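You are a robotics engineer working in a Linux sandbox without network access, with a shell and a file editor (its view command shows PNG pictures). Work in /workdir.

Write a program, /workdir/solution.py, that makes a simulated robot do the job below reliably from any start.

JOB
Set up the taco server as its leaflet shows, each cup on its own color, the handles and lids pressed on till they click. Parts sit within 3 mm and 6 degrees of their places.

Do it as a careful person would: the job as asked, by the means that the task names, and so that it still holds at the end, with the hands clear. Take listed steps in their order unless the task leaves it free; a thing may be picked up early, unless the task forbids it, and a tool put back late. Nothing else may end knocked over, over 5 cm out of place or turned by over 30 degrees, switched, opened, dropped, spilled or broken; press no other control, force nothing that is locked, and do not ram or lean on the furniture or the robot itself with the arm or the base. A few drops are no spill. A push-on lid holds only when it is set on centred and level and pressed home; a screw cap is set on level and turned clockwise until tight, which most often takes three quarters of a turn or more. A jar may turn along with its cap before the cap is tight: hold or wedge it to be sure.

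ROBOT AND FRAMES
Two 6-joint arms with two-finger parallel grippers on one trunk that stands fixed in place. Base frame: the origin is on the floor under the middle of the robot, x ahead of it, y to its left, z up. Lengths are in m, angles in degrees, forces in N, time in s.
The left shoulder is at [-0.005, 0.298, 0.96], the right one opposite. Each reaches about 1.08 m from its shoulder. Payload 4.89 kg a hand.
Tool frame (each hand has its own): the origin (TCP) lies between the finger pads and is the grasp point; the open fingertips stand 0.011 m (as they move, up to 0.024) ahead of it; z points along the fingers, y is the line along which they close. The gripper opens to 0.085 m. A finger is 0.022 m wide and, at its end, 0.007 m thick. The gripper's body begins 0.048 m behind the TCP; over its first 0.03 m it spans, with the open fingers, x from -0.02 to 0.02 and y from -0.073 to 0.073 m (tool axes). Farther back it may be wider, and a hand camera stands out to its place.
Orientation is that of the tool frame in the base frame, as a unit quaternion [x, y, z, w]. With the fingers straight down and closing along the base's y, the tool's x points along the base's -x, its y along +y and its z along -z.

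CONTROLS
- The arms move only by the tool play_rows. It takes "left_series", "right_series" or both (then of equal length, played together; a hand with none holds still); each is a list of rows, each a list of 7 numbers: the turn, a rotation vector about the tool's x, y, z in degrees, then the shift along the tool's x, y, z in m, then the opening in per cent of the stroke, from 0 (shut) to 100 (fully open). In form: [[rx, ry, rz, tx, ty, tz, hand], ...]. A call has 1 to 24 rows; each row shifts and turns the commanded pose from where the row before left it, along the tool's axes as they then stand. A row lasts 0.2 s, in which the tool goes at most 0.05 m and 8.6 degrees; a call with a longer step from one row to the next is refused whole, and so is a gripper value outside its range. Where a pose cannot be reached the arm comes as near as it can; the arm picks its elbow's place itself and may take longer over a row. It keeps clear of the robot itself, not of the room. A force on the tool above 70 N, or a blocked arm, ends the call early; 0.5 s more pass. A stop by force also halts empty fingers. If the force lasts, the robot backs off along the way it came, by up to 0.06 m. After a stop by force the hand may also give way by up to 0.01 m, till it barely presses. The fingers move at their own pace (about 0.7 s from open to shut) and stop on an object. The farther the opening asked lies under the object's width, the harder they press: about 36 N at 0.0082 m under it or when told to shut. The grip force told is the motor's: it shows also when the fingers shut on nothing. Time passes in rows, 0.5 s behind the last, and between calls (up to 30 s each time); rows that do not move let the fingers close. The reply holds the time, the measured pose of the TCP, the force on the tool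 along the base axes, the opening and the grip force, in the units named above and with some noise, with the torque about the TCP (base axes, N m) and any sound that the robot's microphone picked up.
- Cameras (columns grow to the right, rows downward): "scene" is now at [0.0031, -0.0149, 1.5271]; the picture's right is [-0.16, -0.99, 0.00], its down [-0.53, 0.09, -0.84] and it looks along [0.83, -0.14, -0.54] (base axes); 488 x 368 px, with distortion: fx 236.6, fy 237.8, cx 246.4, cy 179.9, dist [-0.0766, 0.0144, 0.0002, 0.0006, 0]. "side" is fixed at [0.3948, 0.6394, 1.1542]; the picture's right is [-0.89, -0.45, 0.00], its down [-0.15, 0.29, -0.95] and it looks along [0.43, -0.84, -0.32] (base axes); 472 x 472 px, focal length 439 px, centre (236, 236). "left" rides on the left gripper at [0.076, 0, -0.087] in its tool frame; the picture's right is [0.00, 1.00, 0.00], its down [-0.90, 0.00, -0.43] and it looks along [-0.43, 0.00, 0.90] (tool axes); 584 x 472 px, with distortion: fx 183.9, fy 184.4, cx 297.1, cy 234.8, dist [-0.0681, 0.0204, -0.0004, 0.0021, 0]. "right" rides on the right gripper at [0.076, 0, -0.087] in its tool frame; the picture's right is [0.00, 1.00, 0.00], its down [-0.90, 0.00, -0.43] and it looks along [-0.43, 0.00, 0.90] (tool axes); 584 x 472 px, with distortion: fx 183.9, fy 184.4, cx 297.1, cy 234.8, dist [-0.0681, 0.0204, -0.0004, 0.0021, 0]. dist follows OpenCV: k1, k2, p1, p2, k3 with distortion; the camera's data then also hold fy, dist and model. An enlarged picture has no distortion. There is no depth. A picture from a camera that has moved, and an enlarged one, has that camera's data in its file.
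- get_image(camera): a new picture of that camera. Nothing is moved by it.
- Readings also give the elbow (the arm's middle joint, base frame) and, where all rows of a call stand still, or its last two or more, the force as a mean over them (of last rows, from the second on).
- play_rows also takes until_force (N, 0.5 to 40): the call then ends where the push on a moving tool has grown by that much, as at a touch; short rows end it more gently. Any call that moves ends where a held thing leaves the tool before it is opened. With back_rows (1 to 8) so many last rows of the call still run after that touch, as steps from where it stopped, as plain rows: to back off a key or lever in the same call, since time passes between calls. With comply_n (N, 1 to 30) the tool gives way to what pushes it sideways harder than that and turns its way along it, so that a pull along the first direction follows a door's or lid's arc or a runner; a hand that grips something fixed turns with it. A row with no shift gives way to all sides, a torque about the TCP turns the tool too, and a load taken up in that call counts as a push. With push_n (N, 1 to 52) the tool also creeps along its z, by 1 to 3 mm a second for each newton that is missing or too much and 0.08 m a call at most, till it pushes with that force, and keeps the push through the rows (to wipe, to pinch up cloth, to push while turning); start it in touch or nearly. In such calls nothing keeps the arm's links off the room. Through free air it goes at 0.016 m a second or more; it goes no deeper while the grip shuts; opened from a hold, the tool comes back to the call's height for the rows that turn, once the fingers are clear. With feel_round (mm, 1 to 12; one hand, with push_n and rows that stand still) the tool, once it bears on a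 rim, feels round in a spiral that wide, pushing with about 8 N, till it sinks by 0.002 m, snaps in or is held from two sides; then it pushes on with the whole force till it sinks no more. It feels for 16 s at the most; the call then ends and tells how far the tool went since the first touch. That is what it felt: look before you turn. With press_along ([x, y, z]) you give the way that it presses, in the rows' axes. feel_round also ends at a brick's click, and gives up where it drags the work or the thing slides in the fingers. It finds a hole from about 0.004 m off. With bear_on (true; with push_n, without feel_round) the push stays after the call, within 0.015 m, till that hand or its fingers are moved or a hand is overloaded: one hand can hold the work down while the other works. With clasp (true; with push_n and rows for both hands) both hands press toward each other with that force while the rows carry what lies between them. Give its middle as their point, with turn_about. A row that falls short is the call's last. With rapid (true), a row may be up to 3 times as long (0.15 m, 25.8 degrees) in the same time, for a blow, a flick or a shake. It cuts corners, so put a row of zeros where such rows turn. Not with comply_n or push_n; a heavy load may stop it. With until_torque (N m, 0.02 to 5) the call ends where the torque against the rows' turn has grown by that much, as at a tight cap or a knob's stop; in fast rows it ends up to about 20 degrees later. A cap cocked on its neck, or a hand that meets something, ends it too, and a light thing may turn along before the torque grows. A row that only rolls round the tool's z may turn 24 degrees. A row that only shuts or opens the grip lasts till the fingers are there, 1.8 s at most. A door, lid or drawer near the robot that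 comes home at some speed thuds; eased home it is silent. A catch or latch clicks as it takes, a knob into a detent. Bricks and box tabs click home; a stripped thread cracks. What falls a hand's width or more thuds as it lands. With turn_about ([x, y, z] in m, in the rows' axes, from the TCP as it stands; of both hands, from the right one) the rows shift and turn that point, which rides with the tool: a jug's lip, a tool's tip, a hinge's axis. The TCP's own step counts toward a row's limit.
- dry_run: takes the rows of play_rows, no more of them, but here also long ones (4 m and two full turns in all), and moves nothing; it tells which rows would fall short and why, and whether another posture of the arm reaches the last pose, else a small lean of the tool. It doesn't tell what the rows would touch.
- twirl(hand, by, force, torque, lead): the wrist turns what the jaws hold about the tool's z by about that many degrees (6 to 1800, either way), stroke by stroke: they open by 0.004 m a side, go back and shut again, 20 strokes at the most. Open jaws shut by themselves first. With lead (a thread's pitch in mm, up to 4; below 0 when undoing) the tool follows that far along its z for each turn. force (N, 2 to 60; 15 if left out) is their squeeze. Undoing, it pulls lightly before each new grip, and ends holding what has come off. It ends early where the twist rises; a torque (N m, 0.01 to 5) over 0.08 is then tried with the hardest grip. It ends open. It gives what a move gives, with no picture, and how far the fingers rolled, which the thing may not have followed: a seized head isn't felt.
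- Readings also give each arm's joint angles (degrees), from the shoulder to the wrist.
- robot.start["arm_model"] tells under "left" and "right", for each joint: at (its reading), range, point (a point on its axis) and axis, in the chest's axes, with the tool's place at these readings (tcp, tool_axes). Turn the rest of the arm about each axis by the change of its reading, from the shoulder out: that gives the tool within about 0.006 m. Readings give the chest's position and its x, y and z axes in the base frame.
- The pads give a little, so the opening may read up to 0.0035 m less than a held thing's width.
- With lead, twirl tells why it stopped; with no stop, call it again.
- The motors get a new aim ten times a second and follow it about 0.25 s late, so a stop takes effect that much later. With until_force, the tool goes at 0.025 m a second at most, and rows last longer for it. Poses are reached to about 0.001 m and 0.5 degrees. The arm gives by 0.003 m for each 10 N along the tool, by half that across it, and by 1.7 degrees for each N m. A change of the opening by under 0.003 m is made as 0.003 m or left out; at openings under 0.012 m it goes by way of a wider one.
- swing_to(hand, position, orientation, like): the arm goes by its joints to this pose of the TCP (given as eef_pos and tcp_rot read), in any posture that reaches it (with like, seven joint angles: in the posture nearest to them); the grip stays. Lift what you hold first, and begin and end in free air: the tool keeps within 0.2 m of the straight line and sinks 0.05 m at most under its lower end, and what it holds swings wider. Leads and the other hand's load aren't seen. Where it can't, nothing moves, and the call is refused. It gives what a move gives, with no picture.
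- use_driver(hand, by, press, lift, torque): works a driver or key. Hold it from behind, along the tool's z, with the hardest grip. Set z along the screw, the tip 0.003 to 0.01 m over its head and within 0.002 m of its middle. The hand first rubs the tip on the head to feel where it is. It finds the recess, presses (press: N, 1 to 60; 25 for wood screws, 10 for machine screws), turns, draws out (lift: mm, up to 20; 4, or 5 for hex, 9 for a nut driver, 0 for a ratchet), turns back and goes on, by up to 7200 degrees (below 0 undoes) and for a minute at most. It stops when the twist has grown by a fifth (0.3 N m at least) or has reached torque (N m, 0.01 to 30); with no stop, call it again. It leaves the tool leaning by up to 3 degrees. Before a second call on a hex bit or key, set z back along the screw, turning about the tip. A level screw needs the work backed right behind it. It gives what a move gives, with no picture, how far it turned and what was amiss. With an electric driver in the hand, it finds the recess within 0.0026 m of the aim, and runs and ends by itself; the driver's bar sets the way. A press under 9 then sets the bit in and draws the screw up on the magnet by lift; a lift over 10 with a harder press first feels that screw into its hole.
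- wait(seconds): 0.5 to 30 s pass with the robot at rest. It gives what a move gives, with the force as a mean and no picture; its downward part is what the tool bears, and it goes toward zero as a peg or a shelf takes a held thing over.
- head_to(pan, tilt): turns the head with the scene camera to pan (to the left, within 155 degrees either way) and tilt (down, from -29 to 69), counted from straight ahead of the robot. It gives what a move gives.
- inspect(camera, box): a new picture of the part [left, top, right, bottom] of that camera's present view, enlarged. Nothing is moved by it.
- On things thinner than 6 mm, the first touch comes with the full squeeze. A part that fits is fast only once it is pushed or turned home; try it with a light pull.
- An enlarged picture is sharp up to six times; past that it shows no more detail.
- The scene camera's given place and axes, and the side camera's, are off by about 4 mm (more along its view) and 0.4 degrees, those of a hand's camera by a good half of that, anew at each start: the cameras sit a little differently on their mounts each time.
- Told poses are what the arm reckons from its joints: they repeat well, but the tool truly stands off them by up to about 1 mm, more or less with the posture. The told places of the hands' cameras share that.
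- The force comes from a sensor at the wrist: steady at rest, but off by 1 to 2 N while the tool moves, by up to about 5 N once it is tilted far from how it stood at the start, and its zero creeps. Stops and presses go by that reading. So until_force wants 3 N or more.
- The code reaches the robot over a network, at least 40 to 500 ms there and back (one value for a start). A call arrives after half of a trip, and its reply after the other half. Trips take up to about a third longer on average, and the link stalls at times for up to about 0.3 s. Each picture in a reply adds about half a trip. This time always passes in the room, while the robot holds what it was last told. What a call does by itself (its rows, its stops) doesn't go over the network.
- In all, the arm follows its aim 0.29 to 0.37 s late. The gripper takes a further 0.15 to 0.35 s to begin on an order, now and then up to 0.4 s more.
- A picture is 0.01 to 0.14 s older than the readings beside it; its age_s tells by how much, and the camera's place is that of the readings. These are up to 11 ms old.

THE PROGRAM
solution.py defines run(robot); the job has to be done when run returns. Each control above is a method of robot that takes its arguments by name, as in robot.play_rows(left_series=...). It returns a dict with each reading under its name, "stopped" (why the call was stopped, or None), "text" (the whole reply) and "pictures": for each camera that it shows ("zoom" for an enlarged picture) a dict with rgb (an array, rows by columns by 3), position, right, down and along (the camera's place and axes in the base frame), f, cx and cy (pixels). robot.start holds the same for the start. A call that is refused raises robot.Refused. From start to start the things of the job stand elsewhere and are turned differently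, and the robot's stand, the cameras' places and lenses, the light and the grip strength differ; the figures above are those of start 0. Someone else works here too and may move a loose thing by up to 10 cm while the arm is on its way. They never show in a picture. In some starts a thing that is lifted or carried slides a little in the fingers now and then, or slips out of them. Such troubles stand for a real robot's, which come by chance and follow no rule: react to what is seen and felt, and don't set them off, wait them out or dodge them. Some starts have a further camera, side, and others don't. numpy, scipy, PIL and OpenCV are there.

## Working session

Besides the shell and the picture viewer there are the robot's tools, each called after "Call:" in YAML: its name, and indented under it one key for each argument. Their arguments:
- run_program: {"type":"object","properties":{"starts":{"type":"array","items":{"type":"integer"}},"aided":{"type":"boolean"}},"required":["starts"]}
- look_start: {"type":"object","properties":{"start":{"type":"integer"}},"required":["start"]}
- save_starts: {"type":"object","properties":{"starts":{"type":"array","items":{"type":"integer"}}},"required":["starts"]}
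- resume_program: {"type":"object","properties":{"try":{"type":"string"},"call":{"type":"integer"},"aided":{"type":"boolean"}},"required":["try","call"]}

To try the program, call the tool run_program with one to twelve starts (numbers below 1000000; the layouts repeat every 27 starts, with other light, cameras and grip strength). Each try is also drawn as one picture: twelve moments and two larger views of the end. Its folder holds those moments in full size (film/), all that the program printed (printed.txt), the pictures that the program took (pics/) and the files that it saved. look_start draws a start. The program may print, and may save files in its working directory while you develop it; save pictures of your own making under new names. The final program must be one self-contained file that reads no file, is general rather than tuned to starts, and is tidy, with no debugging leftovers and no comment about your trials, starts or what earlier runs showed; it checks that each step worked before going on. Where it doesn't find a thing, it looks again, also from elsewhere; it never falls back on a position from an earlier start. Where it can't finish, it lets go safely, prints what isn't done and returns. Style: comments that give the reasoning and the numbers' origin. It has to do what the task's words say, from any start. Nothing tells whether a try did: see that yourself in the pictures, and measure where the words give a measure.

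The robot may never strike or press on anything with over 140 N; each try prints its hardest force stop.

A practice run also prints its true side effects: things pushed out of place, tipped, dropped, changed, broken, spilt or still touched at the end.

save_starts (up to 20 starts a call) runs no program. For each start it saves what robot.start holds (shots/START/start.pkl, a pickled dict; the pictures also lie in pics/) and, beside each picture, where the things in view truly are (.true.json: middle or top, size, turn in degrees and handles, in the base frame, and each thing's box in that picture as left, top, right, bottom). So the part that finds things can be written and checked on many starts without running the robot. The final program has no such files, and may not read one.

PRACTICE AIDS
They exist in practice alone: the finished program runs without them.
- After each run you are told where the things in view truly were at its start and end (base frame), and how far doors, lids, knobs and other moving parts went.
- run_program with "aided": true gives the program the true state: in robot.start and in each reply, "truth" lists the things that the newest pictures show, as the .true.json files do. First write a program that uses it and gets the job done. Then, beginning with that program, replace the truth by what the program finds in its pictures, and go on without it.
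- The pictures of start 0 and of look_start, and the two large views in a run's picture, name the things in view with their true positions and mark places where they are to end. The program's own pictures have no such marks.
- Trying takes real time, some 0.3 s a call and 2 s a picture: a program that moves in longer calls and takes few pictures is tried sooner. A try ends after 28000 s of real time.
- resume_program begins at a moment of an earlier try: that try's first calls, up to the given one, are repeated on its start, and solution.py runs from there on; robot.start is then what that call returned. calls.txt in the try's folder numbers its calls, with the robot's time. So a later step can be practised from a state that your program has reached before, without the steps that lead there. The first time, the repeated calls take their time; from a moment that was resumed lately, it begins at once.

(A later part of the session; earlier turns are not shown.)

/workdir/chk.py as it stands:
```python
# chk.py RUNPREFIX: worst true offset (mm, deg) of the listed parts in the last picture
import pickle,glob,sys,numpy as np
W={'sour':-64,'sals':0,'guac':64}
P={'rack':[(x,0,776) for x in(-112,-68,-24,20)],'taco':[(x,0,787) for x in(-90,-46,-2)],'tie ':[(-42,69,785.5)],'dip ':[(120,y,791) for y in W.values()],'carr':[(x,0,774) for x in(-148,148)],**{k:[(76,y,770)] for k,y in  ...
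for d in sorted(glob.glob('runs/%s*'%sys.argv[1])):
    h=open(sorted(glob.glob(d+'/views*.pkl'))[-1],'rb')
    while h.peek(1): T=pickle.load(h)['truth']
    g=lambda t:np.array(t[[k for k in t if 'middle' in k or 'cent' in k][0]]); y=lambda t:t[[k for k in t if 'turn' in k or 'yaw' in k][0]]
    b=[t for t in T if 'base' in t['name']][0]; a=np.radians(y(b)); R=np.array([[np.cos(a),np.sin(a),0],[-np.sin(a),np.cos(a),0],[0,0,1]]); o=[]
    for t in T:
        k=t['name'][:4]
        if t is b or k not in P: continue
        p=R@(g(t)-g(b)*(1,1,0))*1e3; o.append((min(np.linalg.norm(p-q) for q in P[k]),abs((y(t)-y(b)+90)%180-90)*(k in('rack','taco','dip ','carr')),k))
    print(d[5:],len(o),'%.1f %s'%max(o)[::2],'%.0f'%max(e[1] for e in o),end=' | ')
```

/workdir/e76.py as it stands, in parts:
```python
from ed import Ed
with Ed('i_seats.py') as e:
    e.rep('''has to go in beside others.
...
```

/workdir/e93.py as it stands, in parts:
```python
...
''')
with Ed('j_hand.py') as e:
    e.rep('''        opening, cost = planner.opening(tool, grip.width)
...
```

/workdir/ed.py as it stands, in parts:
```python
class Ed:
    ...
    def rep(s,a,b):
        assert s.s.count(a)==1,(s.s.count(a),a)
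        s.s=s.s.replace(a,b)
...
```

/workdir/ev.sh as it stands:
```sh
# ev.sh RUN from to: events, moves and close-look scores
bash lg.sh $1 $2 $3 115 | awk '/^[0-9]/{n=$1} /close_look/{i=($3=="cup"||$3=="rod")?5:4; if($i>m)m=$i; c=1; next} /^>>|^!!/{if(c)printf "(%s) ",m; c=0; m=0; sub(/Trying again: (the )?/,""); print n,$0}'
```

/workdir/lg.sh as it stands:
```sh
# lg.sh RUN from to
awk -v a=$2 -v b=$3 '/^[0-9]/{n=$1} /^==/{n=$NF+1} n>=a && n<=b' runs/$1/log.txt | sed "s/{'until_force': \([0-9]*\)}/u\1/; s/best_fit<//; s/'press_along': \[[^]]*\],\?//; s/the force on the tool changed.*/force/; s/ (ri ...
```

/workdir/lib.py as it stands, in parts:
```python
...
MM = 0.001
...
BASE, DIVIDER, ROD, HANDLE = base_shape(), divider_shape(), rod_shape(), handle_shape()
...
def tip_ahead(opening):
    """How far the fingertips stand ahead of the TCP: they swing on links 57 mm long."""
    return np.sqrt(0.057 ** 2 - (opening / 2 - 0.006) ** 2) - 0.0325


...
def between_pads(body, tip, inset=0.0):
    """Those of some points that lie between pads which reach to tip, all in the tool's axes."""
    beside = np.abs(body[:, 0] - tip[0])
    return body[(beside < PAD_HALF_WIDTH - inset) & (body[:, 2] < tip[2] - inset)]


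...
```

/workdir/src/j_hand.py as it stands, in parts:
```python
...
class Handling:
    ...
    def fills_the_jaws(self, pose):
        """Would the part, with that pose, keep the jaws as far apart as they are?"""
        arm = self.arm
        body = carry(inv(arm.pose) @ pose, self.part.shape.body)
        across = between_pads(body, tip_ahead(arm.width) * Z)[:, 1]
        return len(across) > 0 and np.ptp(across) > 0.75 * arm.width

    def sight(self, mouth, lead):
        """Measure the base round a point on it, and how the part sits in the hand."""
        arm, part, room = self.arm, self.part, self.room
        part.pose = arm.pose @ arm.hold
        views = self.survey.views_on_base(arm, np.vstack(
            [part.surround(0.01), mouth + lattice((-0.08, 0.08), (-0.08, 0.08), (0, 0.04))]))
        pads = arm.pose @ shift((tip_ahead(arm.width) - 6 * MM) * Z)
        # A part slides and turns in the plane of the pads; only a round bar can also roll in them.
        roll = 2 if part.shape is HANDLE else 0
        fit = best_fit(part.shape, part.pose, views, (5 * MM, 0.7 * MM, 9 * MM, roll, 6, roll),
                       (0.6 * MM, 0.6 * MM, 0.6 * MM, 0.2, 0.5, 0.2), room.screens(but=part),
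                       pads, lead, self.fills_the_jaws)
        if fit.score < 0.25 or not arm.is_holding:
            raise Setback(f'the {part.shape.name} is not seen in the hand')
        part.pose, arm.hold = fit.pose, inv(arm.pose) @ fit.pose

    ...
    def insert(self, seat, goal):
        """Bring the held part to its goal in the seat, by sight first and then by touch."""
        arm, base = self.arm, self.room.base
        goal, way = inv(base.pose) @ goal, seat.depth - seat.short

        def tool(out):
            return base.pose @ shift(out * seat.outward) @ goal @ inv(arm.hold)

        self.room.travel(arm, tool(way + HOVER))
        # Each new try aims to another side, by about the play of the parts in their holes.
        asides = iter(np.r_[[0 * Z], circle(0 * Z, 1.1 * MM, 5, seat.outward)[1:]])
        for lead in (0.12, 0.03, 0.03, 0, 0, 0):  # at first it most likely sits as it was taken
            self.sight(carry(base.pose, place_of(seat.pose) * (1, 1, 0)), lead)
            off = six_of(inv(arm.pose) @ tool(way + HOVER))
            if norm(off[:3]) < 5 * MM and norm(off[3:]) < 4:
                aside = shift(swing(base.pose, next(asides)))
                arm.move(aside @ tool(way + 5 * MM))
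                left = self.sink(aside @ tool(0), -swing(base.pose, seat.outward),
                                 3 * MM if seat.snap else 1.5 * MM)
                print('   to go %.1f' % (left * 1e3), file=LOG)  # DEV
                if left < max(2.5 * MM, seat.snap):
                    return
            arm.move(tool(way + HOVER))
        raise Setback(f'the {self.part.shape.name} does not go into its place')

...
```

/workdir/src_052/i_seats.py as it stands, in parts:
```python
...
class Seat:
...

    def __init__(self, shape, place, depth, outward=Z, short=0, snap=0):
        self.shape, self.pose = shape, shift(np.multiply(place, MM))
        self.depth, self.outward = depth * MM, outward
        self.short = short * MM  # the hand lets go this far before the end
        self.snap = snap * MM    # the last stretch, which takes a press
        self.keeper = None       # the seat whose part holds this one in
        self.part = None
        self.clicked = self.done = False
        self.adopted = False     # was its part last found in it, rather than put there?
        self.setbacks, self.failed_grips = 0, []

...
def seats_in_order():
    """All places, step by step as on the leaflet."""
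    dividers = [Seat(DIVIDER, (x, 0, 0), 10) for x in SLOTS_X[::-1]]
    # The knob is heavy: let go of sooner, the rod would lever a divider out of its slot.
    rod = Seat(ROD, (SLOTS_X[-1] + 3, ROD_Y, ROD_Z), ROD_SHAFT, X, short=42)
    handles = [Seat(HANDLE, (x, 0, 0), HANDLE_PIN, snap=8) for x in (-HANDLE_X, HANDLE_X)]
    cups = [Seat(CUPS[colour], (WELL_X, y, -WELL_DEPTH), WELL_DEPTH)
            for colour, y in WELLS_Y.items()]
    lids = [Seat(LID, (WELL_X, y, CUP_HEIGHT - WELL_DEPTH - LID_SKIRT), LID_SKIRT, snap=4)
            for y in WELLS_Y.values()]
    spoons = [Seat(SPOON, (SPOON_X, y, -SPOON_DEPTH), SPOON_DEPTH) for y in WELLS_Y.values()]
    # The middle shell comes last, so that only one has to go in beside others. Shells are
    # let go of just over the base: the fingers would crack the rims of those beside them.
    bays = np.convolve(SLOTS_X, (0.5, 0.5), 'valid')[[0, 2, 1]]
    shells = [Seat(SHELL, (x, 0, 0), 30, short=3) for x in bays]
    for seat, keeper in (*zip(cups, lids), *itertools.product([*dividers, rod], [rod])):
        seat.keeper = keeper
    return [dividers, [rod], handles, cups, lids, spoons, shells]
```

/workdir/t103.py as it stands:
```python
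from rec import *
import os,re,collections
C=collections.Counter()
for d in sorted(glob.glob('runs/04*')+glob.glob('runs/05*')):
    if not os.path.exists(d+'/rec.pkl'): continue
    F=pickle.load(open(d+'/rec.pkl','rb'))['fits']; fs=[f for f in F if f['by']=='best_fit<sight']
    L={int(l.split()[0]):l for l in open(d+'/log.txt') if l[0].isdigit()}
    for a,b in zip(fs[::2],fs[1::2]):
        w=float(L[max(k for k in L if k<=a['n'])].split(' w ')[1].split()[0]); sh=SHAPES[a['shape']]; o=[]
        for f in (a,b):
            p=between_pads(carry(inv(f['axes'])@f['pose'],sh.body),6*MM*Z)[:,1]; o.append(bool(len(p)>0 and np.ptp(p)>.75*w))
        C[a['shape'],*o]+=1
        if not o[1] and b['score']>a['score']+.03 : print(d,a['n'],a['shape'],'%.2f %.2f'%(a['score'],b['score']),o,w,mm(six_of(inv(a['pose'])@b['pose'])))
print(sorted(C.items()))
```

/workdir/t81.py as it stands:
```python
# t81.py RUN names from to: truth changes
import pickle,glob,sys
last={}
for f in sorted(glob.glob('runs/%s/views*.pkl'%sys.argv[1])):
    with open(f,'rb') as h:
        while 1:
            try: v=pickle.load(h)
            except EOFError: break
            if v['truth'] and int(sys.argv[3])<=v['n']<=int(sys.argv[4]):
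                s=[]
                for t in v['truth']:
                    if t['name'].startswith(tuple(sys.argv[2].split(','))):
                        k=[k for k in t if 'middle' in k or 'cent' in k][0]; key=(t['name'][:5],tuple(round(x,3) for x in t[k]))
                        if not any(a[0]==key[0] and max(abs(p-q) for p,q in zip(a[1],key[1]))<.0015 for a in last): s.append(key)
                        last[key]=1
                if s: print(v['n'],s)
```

Call:
run_program:
  starts: [313,320,302,303,304,306]
  aided: true

```text
start 313: the program ran to its end; ended at 1450 s after 669 calls; force stops 0; side effects: none; picture: runs/058_start313/film.png
truly, at the start (base frame, m): taco server base middle [0.721, -0.338, 0.75], turned -87.0 degrees; rack divider middle [0.693, -0.023, 0.77], turned -85.0 degrees; rack divider middle [0.696, -0.059, 0.77], turned -85.0 degrees; rack divider middle [0.699, -0.095, 0.77], turned -85.0 degrees; rack divider middle [0.702, -0.131, 0.77], turned -85.0 degrees; taco shell middle [0.879, 0.044, 0.775], turned -78.0 degrees; taco shell middle [0.89, -0.009, 0.775], turned -78.0 degrees; taco shell middle [0.689, 0.069, 0.767], turned -103.0 degrees; tie rod middle [0.908, -0.34, 0.766], turned -180.0 degrees; guacamole cup middle [0.943, -0.683, 0.759], turned -87.0 degrees; dip spoon middle [0.948, -0.4, 0.79], turned -90.0 degrees; salsa cup middle [0.846, -0.568, 0.759], turned -178.0 degrees; dip spoon middle [0.948, -0.435, 0.79], turned -90.0 degrees; sour cream cup middle [0.686, -0.564, 0.759], turned -10.0 degrees; dip spoon middle [0.948, -0.47, 0.79], turned -90.0 degrees; carrying handle middle [0.948, -0.225, 0.771], turned 0.0 degrees
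truly, at the end (base frame, m): taco server base middle [0.715, -0.337, 0.75], turned -85.0 degrees; rack divider middle [0.717, -0.357, 0.776], turned -85.0 degrees; rack divider middle [0.713, -0.313, 0.776], turned -85.0 degrees; rack divider middle [0.709, -0.269, 0.776], turned -85.0 degrees; rack divider middle [0.705, -0.226, 0.776], turned -85.0 degrees; taco shell middle [0.706, -0.247, 0.787], turned -85.0 degrees; taco shell middle [0.716, -0.335, 0.787], turned -85.0 degrees; taco shell middle [0.71, -0.291, 0.787], turned -85.0 degrees; tie rod middle [0.78, -0.289, 0.785], turned -175.0 degrees; guacamole cup middle [0.787, -0.407, 0.77], turned -96.0 degrees; dip spoon middle [0.727, -0.457, 0.791], turned -85.0 degrees; salsa cup middle [0.723, -0.413, 0.77], turned -171.0 degrees; dip spoon middle [0.79, -0.45, 0.791], turned -85.0 degrees; sour cream cup middle [0.659, -0.419, 0.77], turned 4.0 degrees; dip spoon middle [0.663, -0.462, 0.791], turned -85.0 degrees; carrying handle middle [0.702, -0.19, 0.774], turned 95.0 degrees
151 held thing left tool. | 301 held thing left tool. | 332 green cup did not come along. | 367 held thing left tool. | 435 lid is not where it was. | 669 ALL DONE |

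start 320: the program ran to its end; ended at 931 s after 513 calls; force stops 0; side effects: none; picture: runs/058_start320/film.png
truly, at the start (base frame, m): taco server base middle [0.76, -0.368, 0.75], turned -95.0 degrees; rack divider middle [0.74, -0.01, 0.77], turned -99.0 degrees; rack divider middle [0.735, -0.045, 0.77], turned -99.0 degrees; rack divider middle [0.729, -0.081, 0.77], turned -99.0 degrees; rack divider middle [0.724, -0.117, 0.77], turned -99.0 degrees; taco shell middle [0.922, 0.023, 0.767], turned -87.0 degrees; taco shell middle [0.892, -0.105, 0.775], turned -90.0 degrees; taco shell middle [0.892, -0.159, 0.775], turned -90.0 degrees; tie rod middle [0.908, -0.39, 0.766], turned -180.0 degrees; guacamole cup middle [0.692, -0.783, 0.759], turned -130.0 degrees; dip spoon middle [0.948, -0.45, 0.79], turned -90.0 degrees; salsa cup middle [0.96, -0.648, 0.759], turned 84.0 degrees; dip spoon middle [0.948, -0.485, 0.79], turned -90.0 degrees; sour cream cup middle [0.841, -0.744, 0.759], turned 124.0 degrees; dip spoon middle [0.948, -0.52, 0.79], turned -90.0 degrees; carrying handle middle [0.999, -0.221, 0.765], turned 162.0 degrees
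truly, at the end (base frame, m): taco server base middle [0.761, -0.368, 0.75], turned -95.0 degrees; rack divider middle [0.763, -0.344, 0.776], turned -95.0 degrees; rack divider middle [0.76, -0.388, 0.776], turned -95.0 degrees; rack divider middle [0.767, -0.3, 0.776], turned -95.0 degrees; rack divider middle [0.771, -0.257, 0.776], turned -95.0 degrees; taco shell middle [0.77, -0.278, 0.787], turned -95.0 degrees; taco shell middle [0.761, -0.366, 0.787], turned -95.0 degrees; taco shell middle [0.764, -0.322, 0.787], turned -95.0 degrees; tie rod middle [0.834, -0.332, 0.785], turned 175.0 degrees; guacamole cup middle [0.818, -0.45, 0.77], turned -68.0 degrees; dip spoon middle [0.814, -0.493, 0.791], turned -95.0 degrees; salsa cup middle [0.755, -0.444, 0.77], turned 90.0 degrees; dip spoon middle [0.75, -0.488, 0.791], turned -95.0 degrees; sour cream cup middle [0.691, -0.438, 0.77], turned 137.0 degrees; dip spoon middle [0.687, -0.482, 0.791], turned -95.0 degrees; carrying handle middle [0.774, -0.22, 0.774], turned 85.0 degrees
154 tie rod does not go into its place. | 513 ALL DONE |

start 302: the program ran to its end; ended at 925 s after 473 calls; force stops 0; side effects: none; picture: runs/058_start302/film.png
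truly, at the start (base frame, m): taco server base middle [0.737, -0.328, 0.75], turned -100.0 degrees; rack divider middle [0.691, 0.017, 0.77], turned -86.0 degrees; rack divider middle [0.693, -0.019, 0.77], turned -86.0 degrees; rack divider middle [0.696, -0.055, 0.77], turned -86.0 degrees; rack divider middle [0.698, -0.091, 0.77], turned -86.0 degrees; taco shell middle [0.924, 0.036, 0.775], turned -91.0 degrees; taco shell middle [0.923, -0.018, 0.775], turned -91.0 degrees; taco shell middle [0.922, -0.072, 0.775], turned -91.0 degrees; tie rod middle [0.894, -0.342, 0.766], turned -179.0 degrees; guacamole cup middle [0.931, -0.577, 0.759], turned -94.0 degrees; dip spoon middle [0.936, -0.401, 0.79], turned -89.0 degrees; salsa cup middle [0.655, -0.576, 0.759], turned 145.0 degrees; dip spoon middle [0.936, -0.436, 0.79], turned -89.0 degrees; sour cream cup middle [0.754, -0.582, 0.759], turned -57.0 degrees; dip spoon middle [0.937, -0.471, 0.79], turned -89.0 degrees; carrying handle middle [0.932, -0.226, 0.771], turned 1.0 degrees
truly, at the end (base frame, m): taco server base middle [0.737, -0.328, 0.75], turned -99.0 degrees; rack divider middle [0.734, -0.347, 0.776], turned -99.0 degrees; rack divider middle [0.741, -0.304, 0.776], turned -99.0 degrees; rack divider middle [0.748, -0.261, 0.776], turned -99.0 degrees; rack divider middle [0.755, -0.217, 0.776], turned -100.0 degrees; taco shell middle [0.752, -0.239, 0.787], turned -100.0 degrees; taco shell middle [0.739, -0.325, 0.787], turned -99.0 degrees; taco shell middle [0.745, -0.282, 0.787], turned -99.0 degrees; tie rod middle [0.812, -0.297, 0.785], turned -9.0 degrees; guacamole cup middle [0.788, -0.413, 0.77], turned -60.0 degrees; dip spoon middle [0.654, -0.435, 0.791], turned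 -100.0 degrees; salsa cup middle [0.725, -0.403, 0.77], turned 164.0 degrees; dip spoon middle [0.78, -0.456, 0.791], turned -99.0 degrees; sour cream cup middle [0.661, -0.392, 0.77], turned -77.0 degrees; dip spoon middle [0.718, -0.446, 0.791], turned -99.0 degrees; carrying handle middle [0.761, -0.182, 0.774], turned -99.0 degrees
192 white cup is not where it was. | 473 ALL DONE |

start 303: the program ran to its end; ended at 825 s after 442 calls; force stops 0; side effects: none; picture: runs/058_start303/film.png
truly, at the start (base frame, m): taco server base middle [0.741, -0.327, 0.75], turned -94.0 degrees; rack divider middle [0.667, -0.001, 0.77], turned -83.0 degrees; rack divider middle [0.671, -0.036, 0.77], turned -83.0 degrees; rack divider middle [0.675, -0.072, 0.77], turned -83.0 degrees; rack divider middle [0.68, -0.108, 0.77], turned -83.0 degrees; taco shell middle [0.839, 0.002, 0.775], turned -60.0 degrees; taco shell middle [0.931, 0.082, 0.767], turned -89.0 degrees; taco shell middle [0.893, -0.091, 0.775], turned -60.0 degrees; tie rod middle [0.888, -0.332, 0.766], turned -179.0 degrees; guacamole cup middle [0.645, -0.589, 0.759], turned -171.0 degrees; dip spoon middle [0.929, -0.392, 0.79], turned -89.0 degrees; salsa cup middle [0.986, -0.553, 0.759], turned -151.0 degrees; dip spoon middle [0.929, -0.427, 0.79], turned -89.0 degrees; sour cream cup middle [0.747, -0.558, 0.759], turned 82.0 degrees; dip spoon middle [0.93, -0.462, 0.79], turned -89.0 degrees; carrying handle middle [0.926, -0.217, 0.771], turned 1.0 degrees
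truly, at the end (base frame, m): taco server base middle [0.741, -0.327, 0.75], turned -94.0 degrees; rack divider middle [0.739, -0.346, 0.776], turned -94.0 degrees; rack divider middle [0.742, -0.303, 0.776], turned -94.0 degrees; rack divider middle [0.745, -0.259, 0.776], turned -94.0 degrees; rack divider middle [0.748, -0.215, 0.776], turned -94.0 degrees; taco shell middle [0.743, -0.281, 0.787], turned -94.0 degrees; taco shell middle [0.747, -0.237, 0.787], turned -94.0 degrees; taco shell middle [0.741, -0.325, 0.787], turned -94.0 degrees; tie rod middle [0.812, -0.289, 0.785], turned 176.0 degrees; guacamole cup middle [0.8, -0.407, 0.77], turned -124.0 degrees; dip spoon middle [0.669, -0.442, 0.791], turned -93.0 degrees; salsa cup middle [0.737, -0.402, 0.77], turned -145.0 degrees; dip spoon middle [0.733, -0.446, 0.791], turned -93.0 degrees; sour cream cup middle [0.673, -0.399, 0.77], turned 96.0 degrees; dip spoon middle [0.797, -0.451, 0.791], turned -94.0 degrees; carrying handle middle [0.751, -0.179, 0.774], turned -94.0 degrees
442 ALL DONE |

start 304: the program ran to its end; ended at 869 s after 482 calls; force stops 0; side effects: none; picture: runs/058_start304/film.png
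truly, at the start (base frame, m): taco server base middle [0.765, -0.33, 0.75], turned -90.0 degrees; rack divider middle [0.704, -0.013, 0.77], turned -87.0 degrees; rack divider middle [0.706, -0.049, 0.77], turned -87.0 degrees; rack divider middle [0.709, -0.085, 0.77], turned -87.0 degrees; rack divider middle [0.711, -0.121, 0.77], turned -87.0 degrees; taco shell middle [0.72, 0.057, 0.767], turned -100.0 degrees; taco shell middle [0.882, -0.064, 0.775], turned -93.0 degrees; taco shell middle [0.879, -0.118, 0.775], turned -93.0 degrees; tie rod middle [0.922, -0.388, 0.766], turned -173.0 degrees; guacamole cup middle [0.673, -0.688, 0.759], turned -71.0 degrees; dip spoon middle [0.969, -0.442, 0.79], turned -83.0 degrees; salsa cup middle [0.816, -0.601, 0.759], turned -42.0 degrees; dip spoon middle [0.974, -0.477, 0.79], turned -83.0 degrees; sour cream cup middle [0.819, -0.728, 0.759], turned 79.0 degrees; dip spoon middle [0.978, -0.512, 0.79], turned -83.0 degrees; carrying handle middle [1.062, -0.111, 0.747], turned 92.0 degrees
truly, at the end (base frame, m): taco server base middle [0.762, -0.334, 0.75], turned -90.0 degrees; rack divider middle [0.762, -0.354, 0.776], turned -90.0 degrees; rack divider middle [0.763, -0.31, 0.776], turned -90.0 degrees; rack divider middle [0.763, -0.266, 0.776], turned -90.0 degrees; rack divider middle [0.763, -0.222, 0.776], turned -91.0 degrees; taco shell middle [0.762, -0.331, 0.787], turned -90.0 degrees; taco shell middle [0.763, -0.243, 0.787], turned -90.0 degrees; taco shell middle [0.762, -0.287, 0.787], turned -90.0 degrees; tie rod middle [0.832, -0.292, 0.785], turned 0.0 degrees; guacamole cup middle [0.827, -0.411, 0.77], turned -14.0 degrees; dip spoon middle [0.826, -0.454, 0.791], turned -90.0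 degrees; salsa cup middle [0.762, -0.41, 0.77], turned -22.0 degrees; dip spoon middle [0.761, -0.454, 0.791], turned -91.0 degrees; sour cream cup middle [0.698, -0.409, 0.77], turned 122.0 degrees; dip spoon middle [0.698, -0.453, 0.791], turned -89.0 degrees; carrying handle middle [0.761, -0.482, 0.774], turned 90.0 degrees
191 handle does not sit right. | 482 ALL DONE |

start 306: the program ran to its end; ended at 891 s after 485 calls; force stops 0; side effects: none; picture: runs/058_start306/film.png
truly, at the start (base frame, m): taco server base middle [0.743, -0.318, 0.75], turned -94.0 degrees; rack divider middle [0.738, 0.008, 0.77], turned -107.0 degrees; rack divider middle [0.728, -0.027, 0.77], turned -107.0 degrees; rack divider middle [0.718, -0.061, 0.77], turned -107.0 degrees; rack divider middle [0.707, -0.096, 0.77], turned -107.0 degrees; taco shell middle [0.944, 0.079, 0.767], turned -41.0 degrees; taco shell middle [0.892, -0.055, 0.775], turned -90.0 degrees; taco shell middle [0.892, -0.109, 0.775], turned -90.0 degrees; tie rod middle [0.929, -0.346, 0.766], turned -179.0 degrees; guacamole cup middle [0.691, -0.67, 0.759], turned -34.0 degrees; dip spoon middle [0.971, -0.405, 0.79], turned -89.0 degrees; salsa cup middle [0.917, -0.576, 0.759], turned -72.0 degrees; dip spoon middle [0.972, -0.44, 0.79], turned -89.0 degrees; sour cream cup middle [0.803, -0.64, 0.759], turned -177.0 degrees; dip spoon middle [0.973, -0.475, 0.79], turned -89.0 degrees; carrying handle middle [0.894, -0.187, 0.747], turned 168.0 degrees
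truly, at the end (base frame, m): taco server base middle [0.743, -0.318, 0.75], turned -94.0 degrees; rack divider middle [0.742, -0.337, 0.776], turned -94.0 degrees; rack divider middle [0.745, -0.294, 0.776], turned -94.0 degrees; rack divider middle [0.749, -0.25, 0.776], turned -94.0 degrees; rack divider middle [0.751, -0.206, 0.776], turned -94.0 degrees; taco shell middle [0.75, -0.227, 0.787], turned 86.0 degrees; taco shell middle [0.743, -0.315, 0.787], turned -94.0 degrees; taco shell middle [0.747, -0.272, 0.787], turned -94.0 degrees; tie rod middle [0.816, -0.281, 0.785], turned -4.0 degrees; guacamole cup middle [0.802, -0.398, 0.77], turned 21.0 degrees; dip spoon middle [0.735, -0.438, 0.791], turned -94.0 degrees; salsa cup middle [0.738, -0.393, 0.77], turned -63.0 degrees; dip spoon middle [0.671, -0.432, 0.791], turned -94.0 degrees; sour cream cup middle [0.674, -0.389, 0.77], turned -154.0 degrees; dip spoon middle [0.799, -0.442, 0.791], turned -94.0 degrees; carrying handle middle [0.733, -0.465, 0.774], turned 86.0 degrees
485 ALL DONE |
```

```bash
cd /workdir && python3 chk.py 058; echo; bash lg.sh 058_start320 118 200 150 | grep -v -E "fit base|divider|close_look|find_any|free_fit" | head -64; bash ev.sh 058_start313 280 440; python3 t81.py 058_start313 guac 280 420
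```

```text
058_start302 15 2.0 taco 1 | 058_start303 15 1.5 sals 1 | 058_start304 15 1.4 taco 1 | 058_start306 15 1.4 taco 0 | 058_start313 15 1.6 guac 0 | 058_start320 15 1.2 taco 0 | 
== tie rod 118
>> tie rod tilt 1 at [ .907 -.391 .766] seat(r w6 t36>37 c45) 0s
 misfit tie rod [ 0. -0. 0.] .0
119 r 20 25.8 [.8986, -.4031, .8279] F [-2.0, .1, .1] w .022 .1 
 fit tie rod look .76 [50] [-.6 .5 -.1 -0. 0. 0. ]
 fit tie rod look .74 [50] [-.7 .5 -0. 0. 0. -0. ]
121 r 4 21.1 [.8987, -.4031, .8281] F [-1.5, -.3, .2] w .0179 .1 
122 r 4 21.1 u10 [.9046, -.4325, .7882] F [-1.9, .4, -.4] w .0179 .0 
123 r 1 .0 [.9045, -.4325, .7881] F [-1.9, .5, -.3] w .0061 41.7 
124 r 5 .0 [.9047, -.4317, .8129] F [-1.7, .2, -1.5] w .0061 42.2 
125 r 10 .0 [.8169, -.5334, .808] F [-1.8, -.4, -1.2] w .0061 41.9 
 fit tie rod sight .60 [21, 33] [-.2 -.1 .2 0. .3 0. ]
 fit tie rod sight .64 [21, 33] [-.4 -.2 .8 -0. .2 0. ]
128 r 2 .0 [.8183, -.5258, .8079] F [-1.8, -1.0, -.9] w .0061 41.8 
129 r 24 .0 {'until_force': 3.5} [.8193, -.517, .8074] F [-2.5, -2.2, -1.3] w .0061 41.9 stopped in row 6: force
 to go 99.8
130 r 2 .0 [.8172, -.5335, .8082] F [-2.0, .4, -1.3] w .0061 42.0 
 fit tie rod sight .60 [21, 33] [ 0. -0. .2 0. .2 0. ]
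 fit tie rod sight .62 [21, 33] [-.1 -.2 .9 -0. 0. 0. ]
133 r 2 .0 [.8191, -.5258, .8085] F [-1.8, -.6, -.8] w .0061 41.5 
134 r 24 .0 {'until_force': 3.5} [.8262, -.4541, .8091] F [-3.0, -1.0, -1.0] w .0061 42.0 
135 r 14 .0 {'until_force': 3.5} [.8293, -.42, .8089] F [-2.6, .2, -1.4] w .0061 41.6 stopped in row 14: force
 to go 2.6
136 r 7 .0 [.8189, -.5335, .8079] F [-1.6, .0, -1.2] w .0061 42.3 
 fit tie rod sight .60 [21, 31] [-.1 -.1 .2 0. .3 0. ]
 fit tie rod sight .63 [22, 31] [ 1.1 .6 -5.2 -0. -0. -0. ]
139 r 2 .0 [.8194, -.5314, .8127] F [-2.1, -.2, -1.3] w .0061 42.2 
 fit tie rod sight .55 [23, 32] [.1 0. .1 0. .1 0. ]
 fit tie rod sight .60 [21, 31] [-.2 -0. .7 0. 2.5 .3]
142 r 2 .0 [.8192, -.5239, .8118] F [-1.8, -.7, -.9] w .0061 42.2 
143 r 24 .0 {'until_force': 3.5} [.8201, -.516, .8116] F [-2.6, -2.4, -1.0] w .0061 41.9 stopped in row 5: force
 to go 101.1
144 r 2 .0 [.8188, -.5306, .8111] F [-1.9, -.1, -.9] w .0061 42.2 
 fit tie rod sight .59 [21, 29] [-.1 -0. -0. -0. 0. -0. ]
 fit tie rod sight .59 [21, 29] [-1. -.5 3.5 -0. -1.1 -.1]
147 r 2 .0 [.8185, -.524, .8099] F [-2.3, -.5, -1.1] w .0061 41.9 
148 r 24 .0 {'until_force': 3.5} [.8199, -.516, .8102] F [-2.0, -2.3, -1.1] w .0061 42.1 stopped in row 5: force
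 to go 101.1
149 r 2 .0 [.8195, -.5308, .811] F [-2.2, .5, -1.3] w .0061 42.0 
 fit tie rod sight .61 [22, 29] [ .2 -.2 .2 -0. .2 -0. ]
 fit tie rod sight .65 [22, 29] [-0. -.5 1.9 -0. -.1 -0. ]
152 r 2 .0 [.82, -.5245, .8081] F [-2.3, -.9, -1.1] w .0061 42.3 
153 r 24 .0 {'until_force': 3.5} [.8206, -.5162, .808] F [-2.5, -2.5, -1.4] w .0061 42.1 stopped in row 5: force
 to go 101.0
154 r 2 .0 [.8193, -.5311, .8088] F [-2.8, .7, -1.5] w .0061 42.0 
!! Trying again: the tie rod does not go into its place.
155 r 4 .0 [.8193, -.531, .8089] F [-1.9, .5, -1.5] w .0061 42.5 
156 r 10 .0 [.9048, -.4308, .8145] F [-2.2, -.2, -.5] w .0061 42.0 
157 r 10 .0 u6 [.905, -.4307, .7891] F [-1.7, -.4, -.2] w .0061 41.9 
158 r 1 21.1 [.905, -.4307, .7892] F [-2.0, -.4, .1] w .0179 .1 
159 r 7 21.1 [.8992, -.3998, .8281] F [-1.6, -.4, -1.3] w .0179 .0 
160 r 24 21.1 [.6794, -.2525, .9117] F [1.1, -.2, -.1] w .0179 .1 
161 r 13 21.1 [.939, -.4623, .9116] F [1.1, -.2, .3] w .0179 .2 
163 r 16 21.1 [.9127, -.382, .9315] F [.8, -.1, .4] w .0179 .0 
165 r 24 21.1 [.91, -.4006, .9305] F [-.5, .0, .0] w .0179 .1 
166 r 6 21.1 [.9099, -.4019, .9299] F [-.8, .0, .2] w .0179 .1 
168 r 18 21.1 [.9394, -.3216, .9133] F [-1.6, -.1, .2] w .0179 .0 
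170 r 8 21.1 [.8841, -.3923, .9292] F [.5, .9, .2] w .0179 .0 
173 r 18 21.1 [.9165, -.389, .9102] F [1.3, .2, 1.1] w .0179 .0 
175 r 24 21.1 [.9135, -.3913, .9101] F [-1.3, .2, -.1] w .0179 .1 
176 r 4 21.1 [.9127, -.392, .91] F [-1.0, -.2, -.4] w .0179 .1 
178 r 18 21.1 [.8998, -.3914, .9104] F [.6, .5, .2] w .0179 .0 
181 r 8 21.1 [.813, -.3713, .941] F [.7, .0, .1] w .0179 .1 
== tie rod 183
 >> red cup tilt 0 at [ .845 -.568 .761] seat(r w54 t0>0 c0) 1s
292 >> green cup tilt 0 at [ .942 -.683 .761] seat(r w54 t11>11 c5) 1s
301 !! stopped in row 4: the held thing left the tool.
(.63) 324 >> green cup tilt 83 at [ .989 -.651 .767] table(r w38 t21>9 c121) 79s
332 !! green cup did not come along.
(.63) 358 >> green cup tilt 85 at [ .993 -.655 .766] table(r w38 t21>20 c136) 107s
367 !! stopped in row 7: the held thing left the tool.
(.71) 390 >> green cup tilt 0 at [ .884 -.733 .761] push(r w0 t20>20 c20) 15s
(.75) 413 >> green cup tilt 0 at [ .896 -.741 .761] seat(r w54 t22>22 c17) 1s
431 >> lid tilt 0 at [ .856 -.684 .752] seat(r w18 t11>11 c4) 2s
434 !! lid is not where it was.
281 [('guaca', (0.943, -0.683, 0.759))]
306 [('guaca', (0.99, -0.652, 0.766))]
339 [('guaca', (0.994, -0.655, 0.765))]
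373 [('guaca', (0.885, -0.734, 0.759))]
398 [('guaca', (0.896, -0.742, 0.759))]
```

```bash
cd /workdir && cat > e94.py <<'E'
from ed import Ed
with Ed('j_hand.py') as e:
    e.rep('''        across = between_pads(body, tip_ahead(arm.width) * Z)[:, 1]''',
          '''        across = between_pads(body, tip_ahead(arm.width) * Z, 1.5 * MM)[:, 1]  # rims hold nothing''')
    e.rep('''        roll = 2 if part.shape is HANDLE else 0
''','''        roll = 2 if part.shape is HANDLE else 0
        if part.shape is ROD:  # its polished sides hardly show, so false matches come more easily
            lead = max(lead, 0.1)
''')
    e.rep('''                if left < max(2.5 * MM, seat.snap):''','''                if left < max(seat.spare, seat.snap):''')
with Ed('i_seats.py') as e:
    e.rep('''outward=Z, short=0, snap=0):''','''outward=Z, short=0, spare=2.5, snap=0):''')
    e.rep('''        self.snap = snap * MM ''','''        self.spare = spare * MM  # or, if it is stopped, at most so much sooner
        self.snap = snap * MM ''')
    e.rep('''let go of sooner, the rod''','''let go of much sooner, the rod''')
    e.rep('''X, short=42)''','''X, short=42, spare=6)''')
E
python3 e94.py; python3 build.py; sed -i 's/sh.body),6\*MM\*Z)/sh.body),6*MM*Z,1.5*MM)/' t103.py; python3 t103.py;  bash lg.sh 058_start304 182 192 150; python3 build.py dev_log.py dev_job.py
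```

```text
runs/048_start175 644 spoon 0.35 0.54 [True, False] 0.0082 [ 3.1  5.1 -1.7  0.8 -0.5 -0. ]
runs/048_start175 647 spoon 0.43 0.51 [False, False] 0.0082 [-1.4 -2.1  2.4 -0.1  0.1  0. ]
runs/051_start23 128 tie rod 0.64 0.70 [True, False] 0.0059 [ 1.5 -0.  -6.3 -0.  -0.6 -0. ]
runs/057_start313 159 tie rod 0.56 0.70 [True, False] 0.006 [ 1.1 -0.1 -6.4 -0.  -0.6  0. ]
runs/057_start313 223 tie rod 0.53 0.70 [True, False] 0.006 [ 1.4  0.7 -6.4 -0.   0.1  0.1]
runs/057_start313 288 tie rod 0.58 0.73 [True, False] 0.006 [ 2.2 -3.6 -4.8 -0.  -0.   0.1]
runs/057_start320 134 tie rod 0.56 0.68 [True, False] 0.0061 [ 1.5  0.8 -6.2 -0.  -0.2 -0. ]
runs/058_start320 138 tie rod 0.60 0.63 [True, False] 0.0061 [ 1.2  0.6 -5.4 -0.  -0.4 -0. ]
runs/058_start320 141 tie rod 0.55 0.60 [False, False] 0.0061 [-0.2 -0.1  0.7  0.   2.4  0.3]
[(('divider', True, True), 229), (('green cup', True, True), 53), (('handle', True, True), 111), (('lid', True, True), 158), (('red cup', True, True), 51), (('shell', True, True), 152), (('spoon', False, False), 1), (('spoon', True, False), 1), (('spoon', True, True), 183), (('tie rod', False, False), 7), (('tie rod', False, True), 11), (('tie rod', True, False), 7), (('tie rod', True, True), 69), (('white cup', True, True), 51)]
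182 r 1 74.8 [.7649, -.4644, .8051] F [-1.1, .2, .3] w .074 27.6 
 fit base views_on_base .92 [20] [-.2 .1 -0. 0. 0. -0. ]
 fit base views_on_base .92 [20] [-.2 .2 -0. 0. 0. -0. ]
 fit base align<views_on_base .71 [118] [ 0. -.2 -.2 0. 0. -0. ]
 fit handle sight .78 [46, 0] [-0. -.1 -.1 -0. -0. -0. ]
 fit handle sight .79 [46, 0] [ 0. -.1 -.6 -0. .1 -.1]
185 r 2 74.8 [.7648, -.4644, .7975] F [-.5, .3, .7] w .074 27.1 
186 r 7 74.8 u6 [.7652, -.4644, .7908] F [-.9, .5, -.3] w .074 27.7 stopped in row 4: force
187 r 5 74.8 {'push_n': 14, 'feel_round': 3} [.7602, -.4689, .7786] F [1.6, 5.2, 4.1] w .0737 27.4 [-.93, 1.06, 6.93]
 to go -2.5
188 r 1 89.9 [.7602, -.4688, .7787] F [-.6, .2, .3] w .0764 .2 
189 r 7 89.9 [.7569, -.4354, .8129] F [-.4, .0, .2] w .0764 .1 
 fit base views_on_base .05 [41] [-0. -.3 0. -0. 0. 0. ]
 fit base views_on_base .87 [45] [ 3.9 -2.7 -0. -0. -0. -.4]
 fit base align<views_on_base .62 [93] [-.1 .1 .1 0. 0. -0. ]
 fit handle is_home .24 [48, 0] [ .6 -0. .1 -0. 0. 0. ]
 fit handle is_home .51 [48, 0] [-2.4 2.7 -.9 .6 -.1 -2.2]
 misfit handle [ 2. -1.4 -3.3] 1.2
 misfit handle [ 2. -1.4 -3.3] 1.2
!! Trying again: the handle does not sit right.
192 r 21 89.9 [.7906, -.5559, .9107] F [.7, -.2, .6] w .0764 .2 
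```

```bash
cd /workdir && bash lg.sh 048_start175 636 656 130 | grep -v -E "fit base"
```

```text
636 r 2 .0 [.6319, -.1796, .8336] F [-1.2, .3, -.4] w .0075 38.1 
 fit spoon sight .63 [16] [ .1 0. .1 0. -0. -0. ]
 fit spoon sight .57 [16] [ .1 0. .7 .2 -.1 -0. ]
639 r 2 .0 [.6316, -.1793, .8275] F [-1.4, .6, -.3] w .0075 37.8 
640 r 8 .0 u6 [.6317, -.1796, .8221] F [-1.7, 1.0, -.8] w .0075 37.4 stopped in row 4: force
641 r 5 .0 {'push_n': 14, 'feel_round': 3} [.6295, -.1801, .8183] F [-.9, 1.5, 6.0] w .0082 37.7 [-1.69, .9, 6.75]
 to go 11.4
642 r 2 .0 [.6317, -.1798, .8304] F [-1.7, .6, -1.4] w .0082 38.1 
 fit spoon sight .35 [16, 6] [-.4 .3 .1 0. 0. 0. ]
 fit spoon sight .54 [16, 7] [ 2.7 5.4 -1.6 .9 -.5 0. ]
645 r 2 .0 [.627, -.177, .8365] F [-1.1, .1, -1.0] w .0082 37.4 
 fit spoon sight .43 [20] [-.2 .1 0. 0. 0. 0. ]
 fit spoon sight .51 [23] [-1.6 -2. 2.4 -.1 .1 0. ]
648 r 2 .0 [.6275, -.1784, .8272] F [-1.5, .4, -.8] w .0082 37.5 
649 r 8 .0 u6 [.6278, -.1786, .8067] F [-1.4, .3, -.7] w .0082 37.9 
 to go .1
650 r 1 23.4 [.6278, -.1786, .8068] F [-1.3, .6, -.5] w .0197 .0 
651 r 7 23.4 [.5955, -.1604, .84] F [-1.4, .5, -1.0] w .0197 .1 
>> spoon tilt 0 at [ .65 -.19 .792] seat(r w4 t0>0 c19) 0s
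 misfit spoon [-0. -0. -0.] .0
652 r 22 23.9 [.6499, -.1907, .8895] F [.3, 1.0, .4] w .0197 .0 
 fit spoon look .37 [42] [-0. -.1 -0. -0. -0. 0. ]
 fit spoon look .79 [36] [-1.2 2.1 .2 4.6 -.4 1. ]
654 r 4 19.2 [.6405, -.1888, .8888] F [.8, .9, .2] w .0167 .1 
655 r 4 19.2 u10 [.6445, -.1885, .8381] F [.1, 1.2, .7] w .0167 .0 
656 r 1 .0 [.6444, -.1884, .8382] F [.2, 1.3, .5] w .0041 34.6 
```

```bash
cd /workdir && for i in 0.5 0.8 1.0; do sed "s/1.5\*MM/$i*MM/" t103.py > t104.py; echo $i; python3 t104.py | grep -E "048_|058_" | cut -c1-70; done
```

```text
0.5
runs/048_start175 644 spoon 0.35 0.54 [True, False] 0.0082 [ 3.1  5.1 
runs/058_start320 138 tie rod 0.60 0.63 [True, False] 0.0061 [ 1.2  0.
0.8
runs/048_start175 644 spoon 0.35 0.54 [True, False] 0.0082 [ 3.1  5.1 
runs/058_start320 138 tie rod 0.60 0.63 [True, False] 0.0061 [ 1.2  0.
1.0
runs/048_start175 644 spoon 0.35 0.54 [True, False] 0.0082 [ 3.1  5.1 
runs/058_start320 138 tie rod 0.60 0.63 [True, False] 0.0061 [ 1.2  0.
```

```bash
cd /workdir && cat > e95.py <<'E'
from ed import Ed
with Ed('j_hand.py') as e:
    e.rep('''        if part.shape is ROD:  # its polished sides hardly show, so false matches come more easily
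            lead = max(lead, 0.1)
''','''        # The rod's polished sides hardly show: an edge of the base may pass for one of them.
        wary = (max(lead, 0.1), self.fills_the_jaws) if part.shape is ROD else (lead,)
''')
    e.rep('''pads, lead, self.fills_the_jaws)''','''pads, *wary)''')
    e.rep('''        across = between_pads(body, tip_ahead(arm.width) * Z, 1.5 * MM)[:, 1]  # rims hold nothing''',
'''        # The pads' outermost 1.5 mm hold nothing.
        across = between_pads(body, tip_ahead(arm.width) * Z, 1.5 * MM)[:, 1]''')
E
python3 e95.py; python3 build.py dev_log.py dev_job.py; diff -r src_052 src | grep '^>' 
```

```text
> def best_fit(shape, pose, views, spread, slack, screens, axes=None, lead=0.12,
>              is_possible=lambda pose: True):
>     better = shifted.score > expected.score + lead and is_possible(shifted.pose)
>     return shifted if better else expected
>     def opening(self, tool, width, leeway=0.0):
>             gap = 0.7 * MM - leeway + 0.05 * back
>     def __init__(self, shape, place, depth, outward=Z, short=0, spare=2.5, snap=0):
>         self.spare = spare * MM  # or, if it is stopped, at most so much sooner
>     # The knob is heavy: let go of much sooner, the rod would lever a divider out of its slot.
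>     rod = Seat(ROD, (SLOTS_X[-1] + 3, ROD_Y, ROD_Z), ROD_SHAFT, X, short=42, spare=6)
>         # This look may differ by 0.6 mm from the one that the grip was chosen by.
>         opening = (planner.opening(tool, grip.width)[0]
>                    or planner.opening(tool, grip.width, leeway=0.6 * MM)[0])
>         if not opening or not np.isfinite(planner.strain(arm, tool, LIFT * Z)):
>     def fills_the_jaws(self, pose):
>         """Would the part, with that pose, keep the jaws as far apart as they are?"""
>         arm = self.arm
>         body = carry(inv(arm.pose) @ pose, self.part.shape.body)
>         # The pads' outermost 1.5 mm hold nothing.
>         across = between_pads(body, tip_ahead(arm.width) * Z, 1.5 * MM)[:, 1]
>         return len(across) > 0 and np.ptp(across) > 0.75 * arm.width
> 
>         # The rod's polished sides hardly show: an edge of the base may pass for one of them.
>         wary = (max(lead, 0.1), self.fills_the_jaws) if part.shape is ROD else (lead,)
>                        pads, *wary)
>                 if left < max(seat.spare, seat.snap):
```

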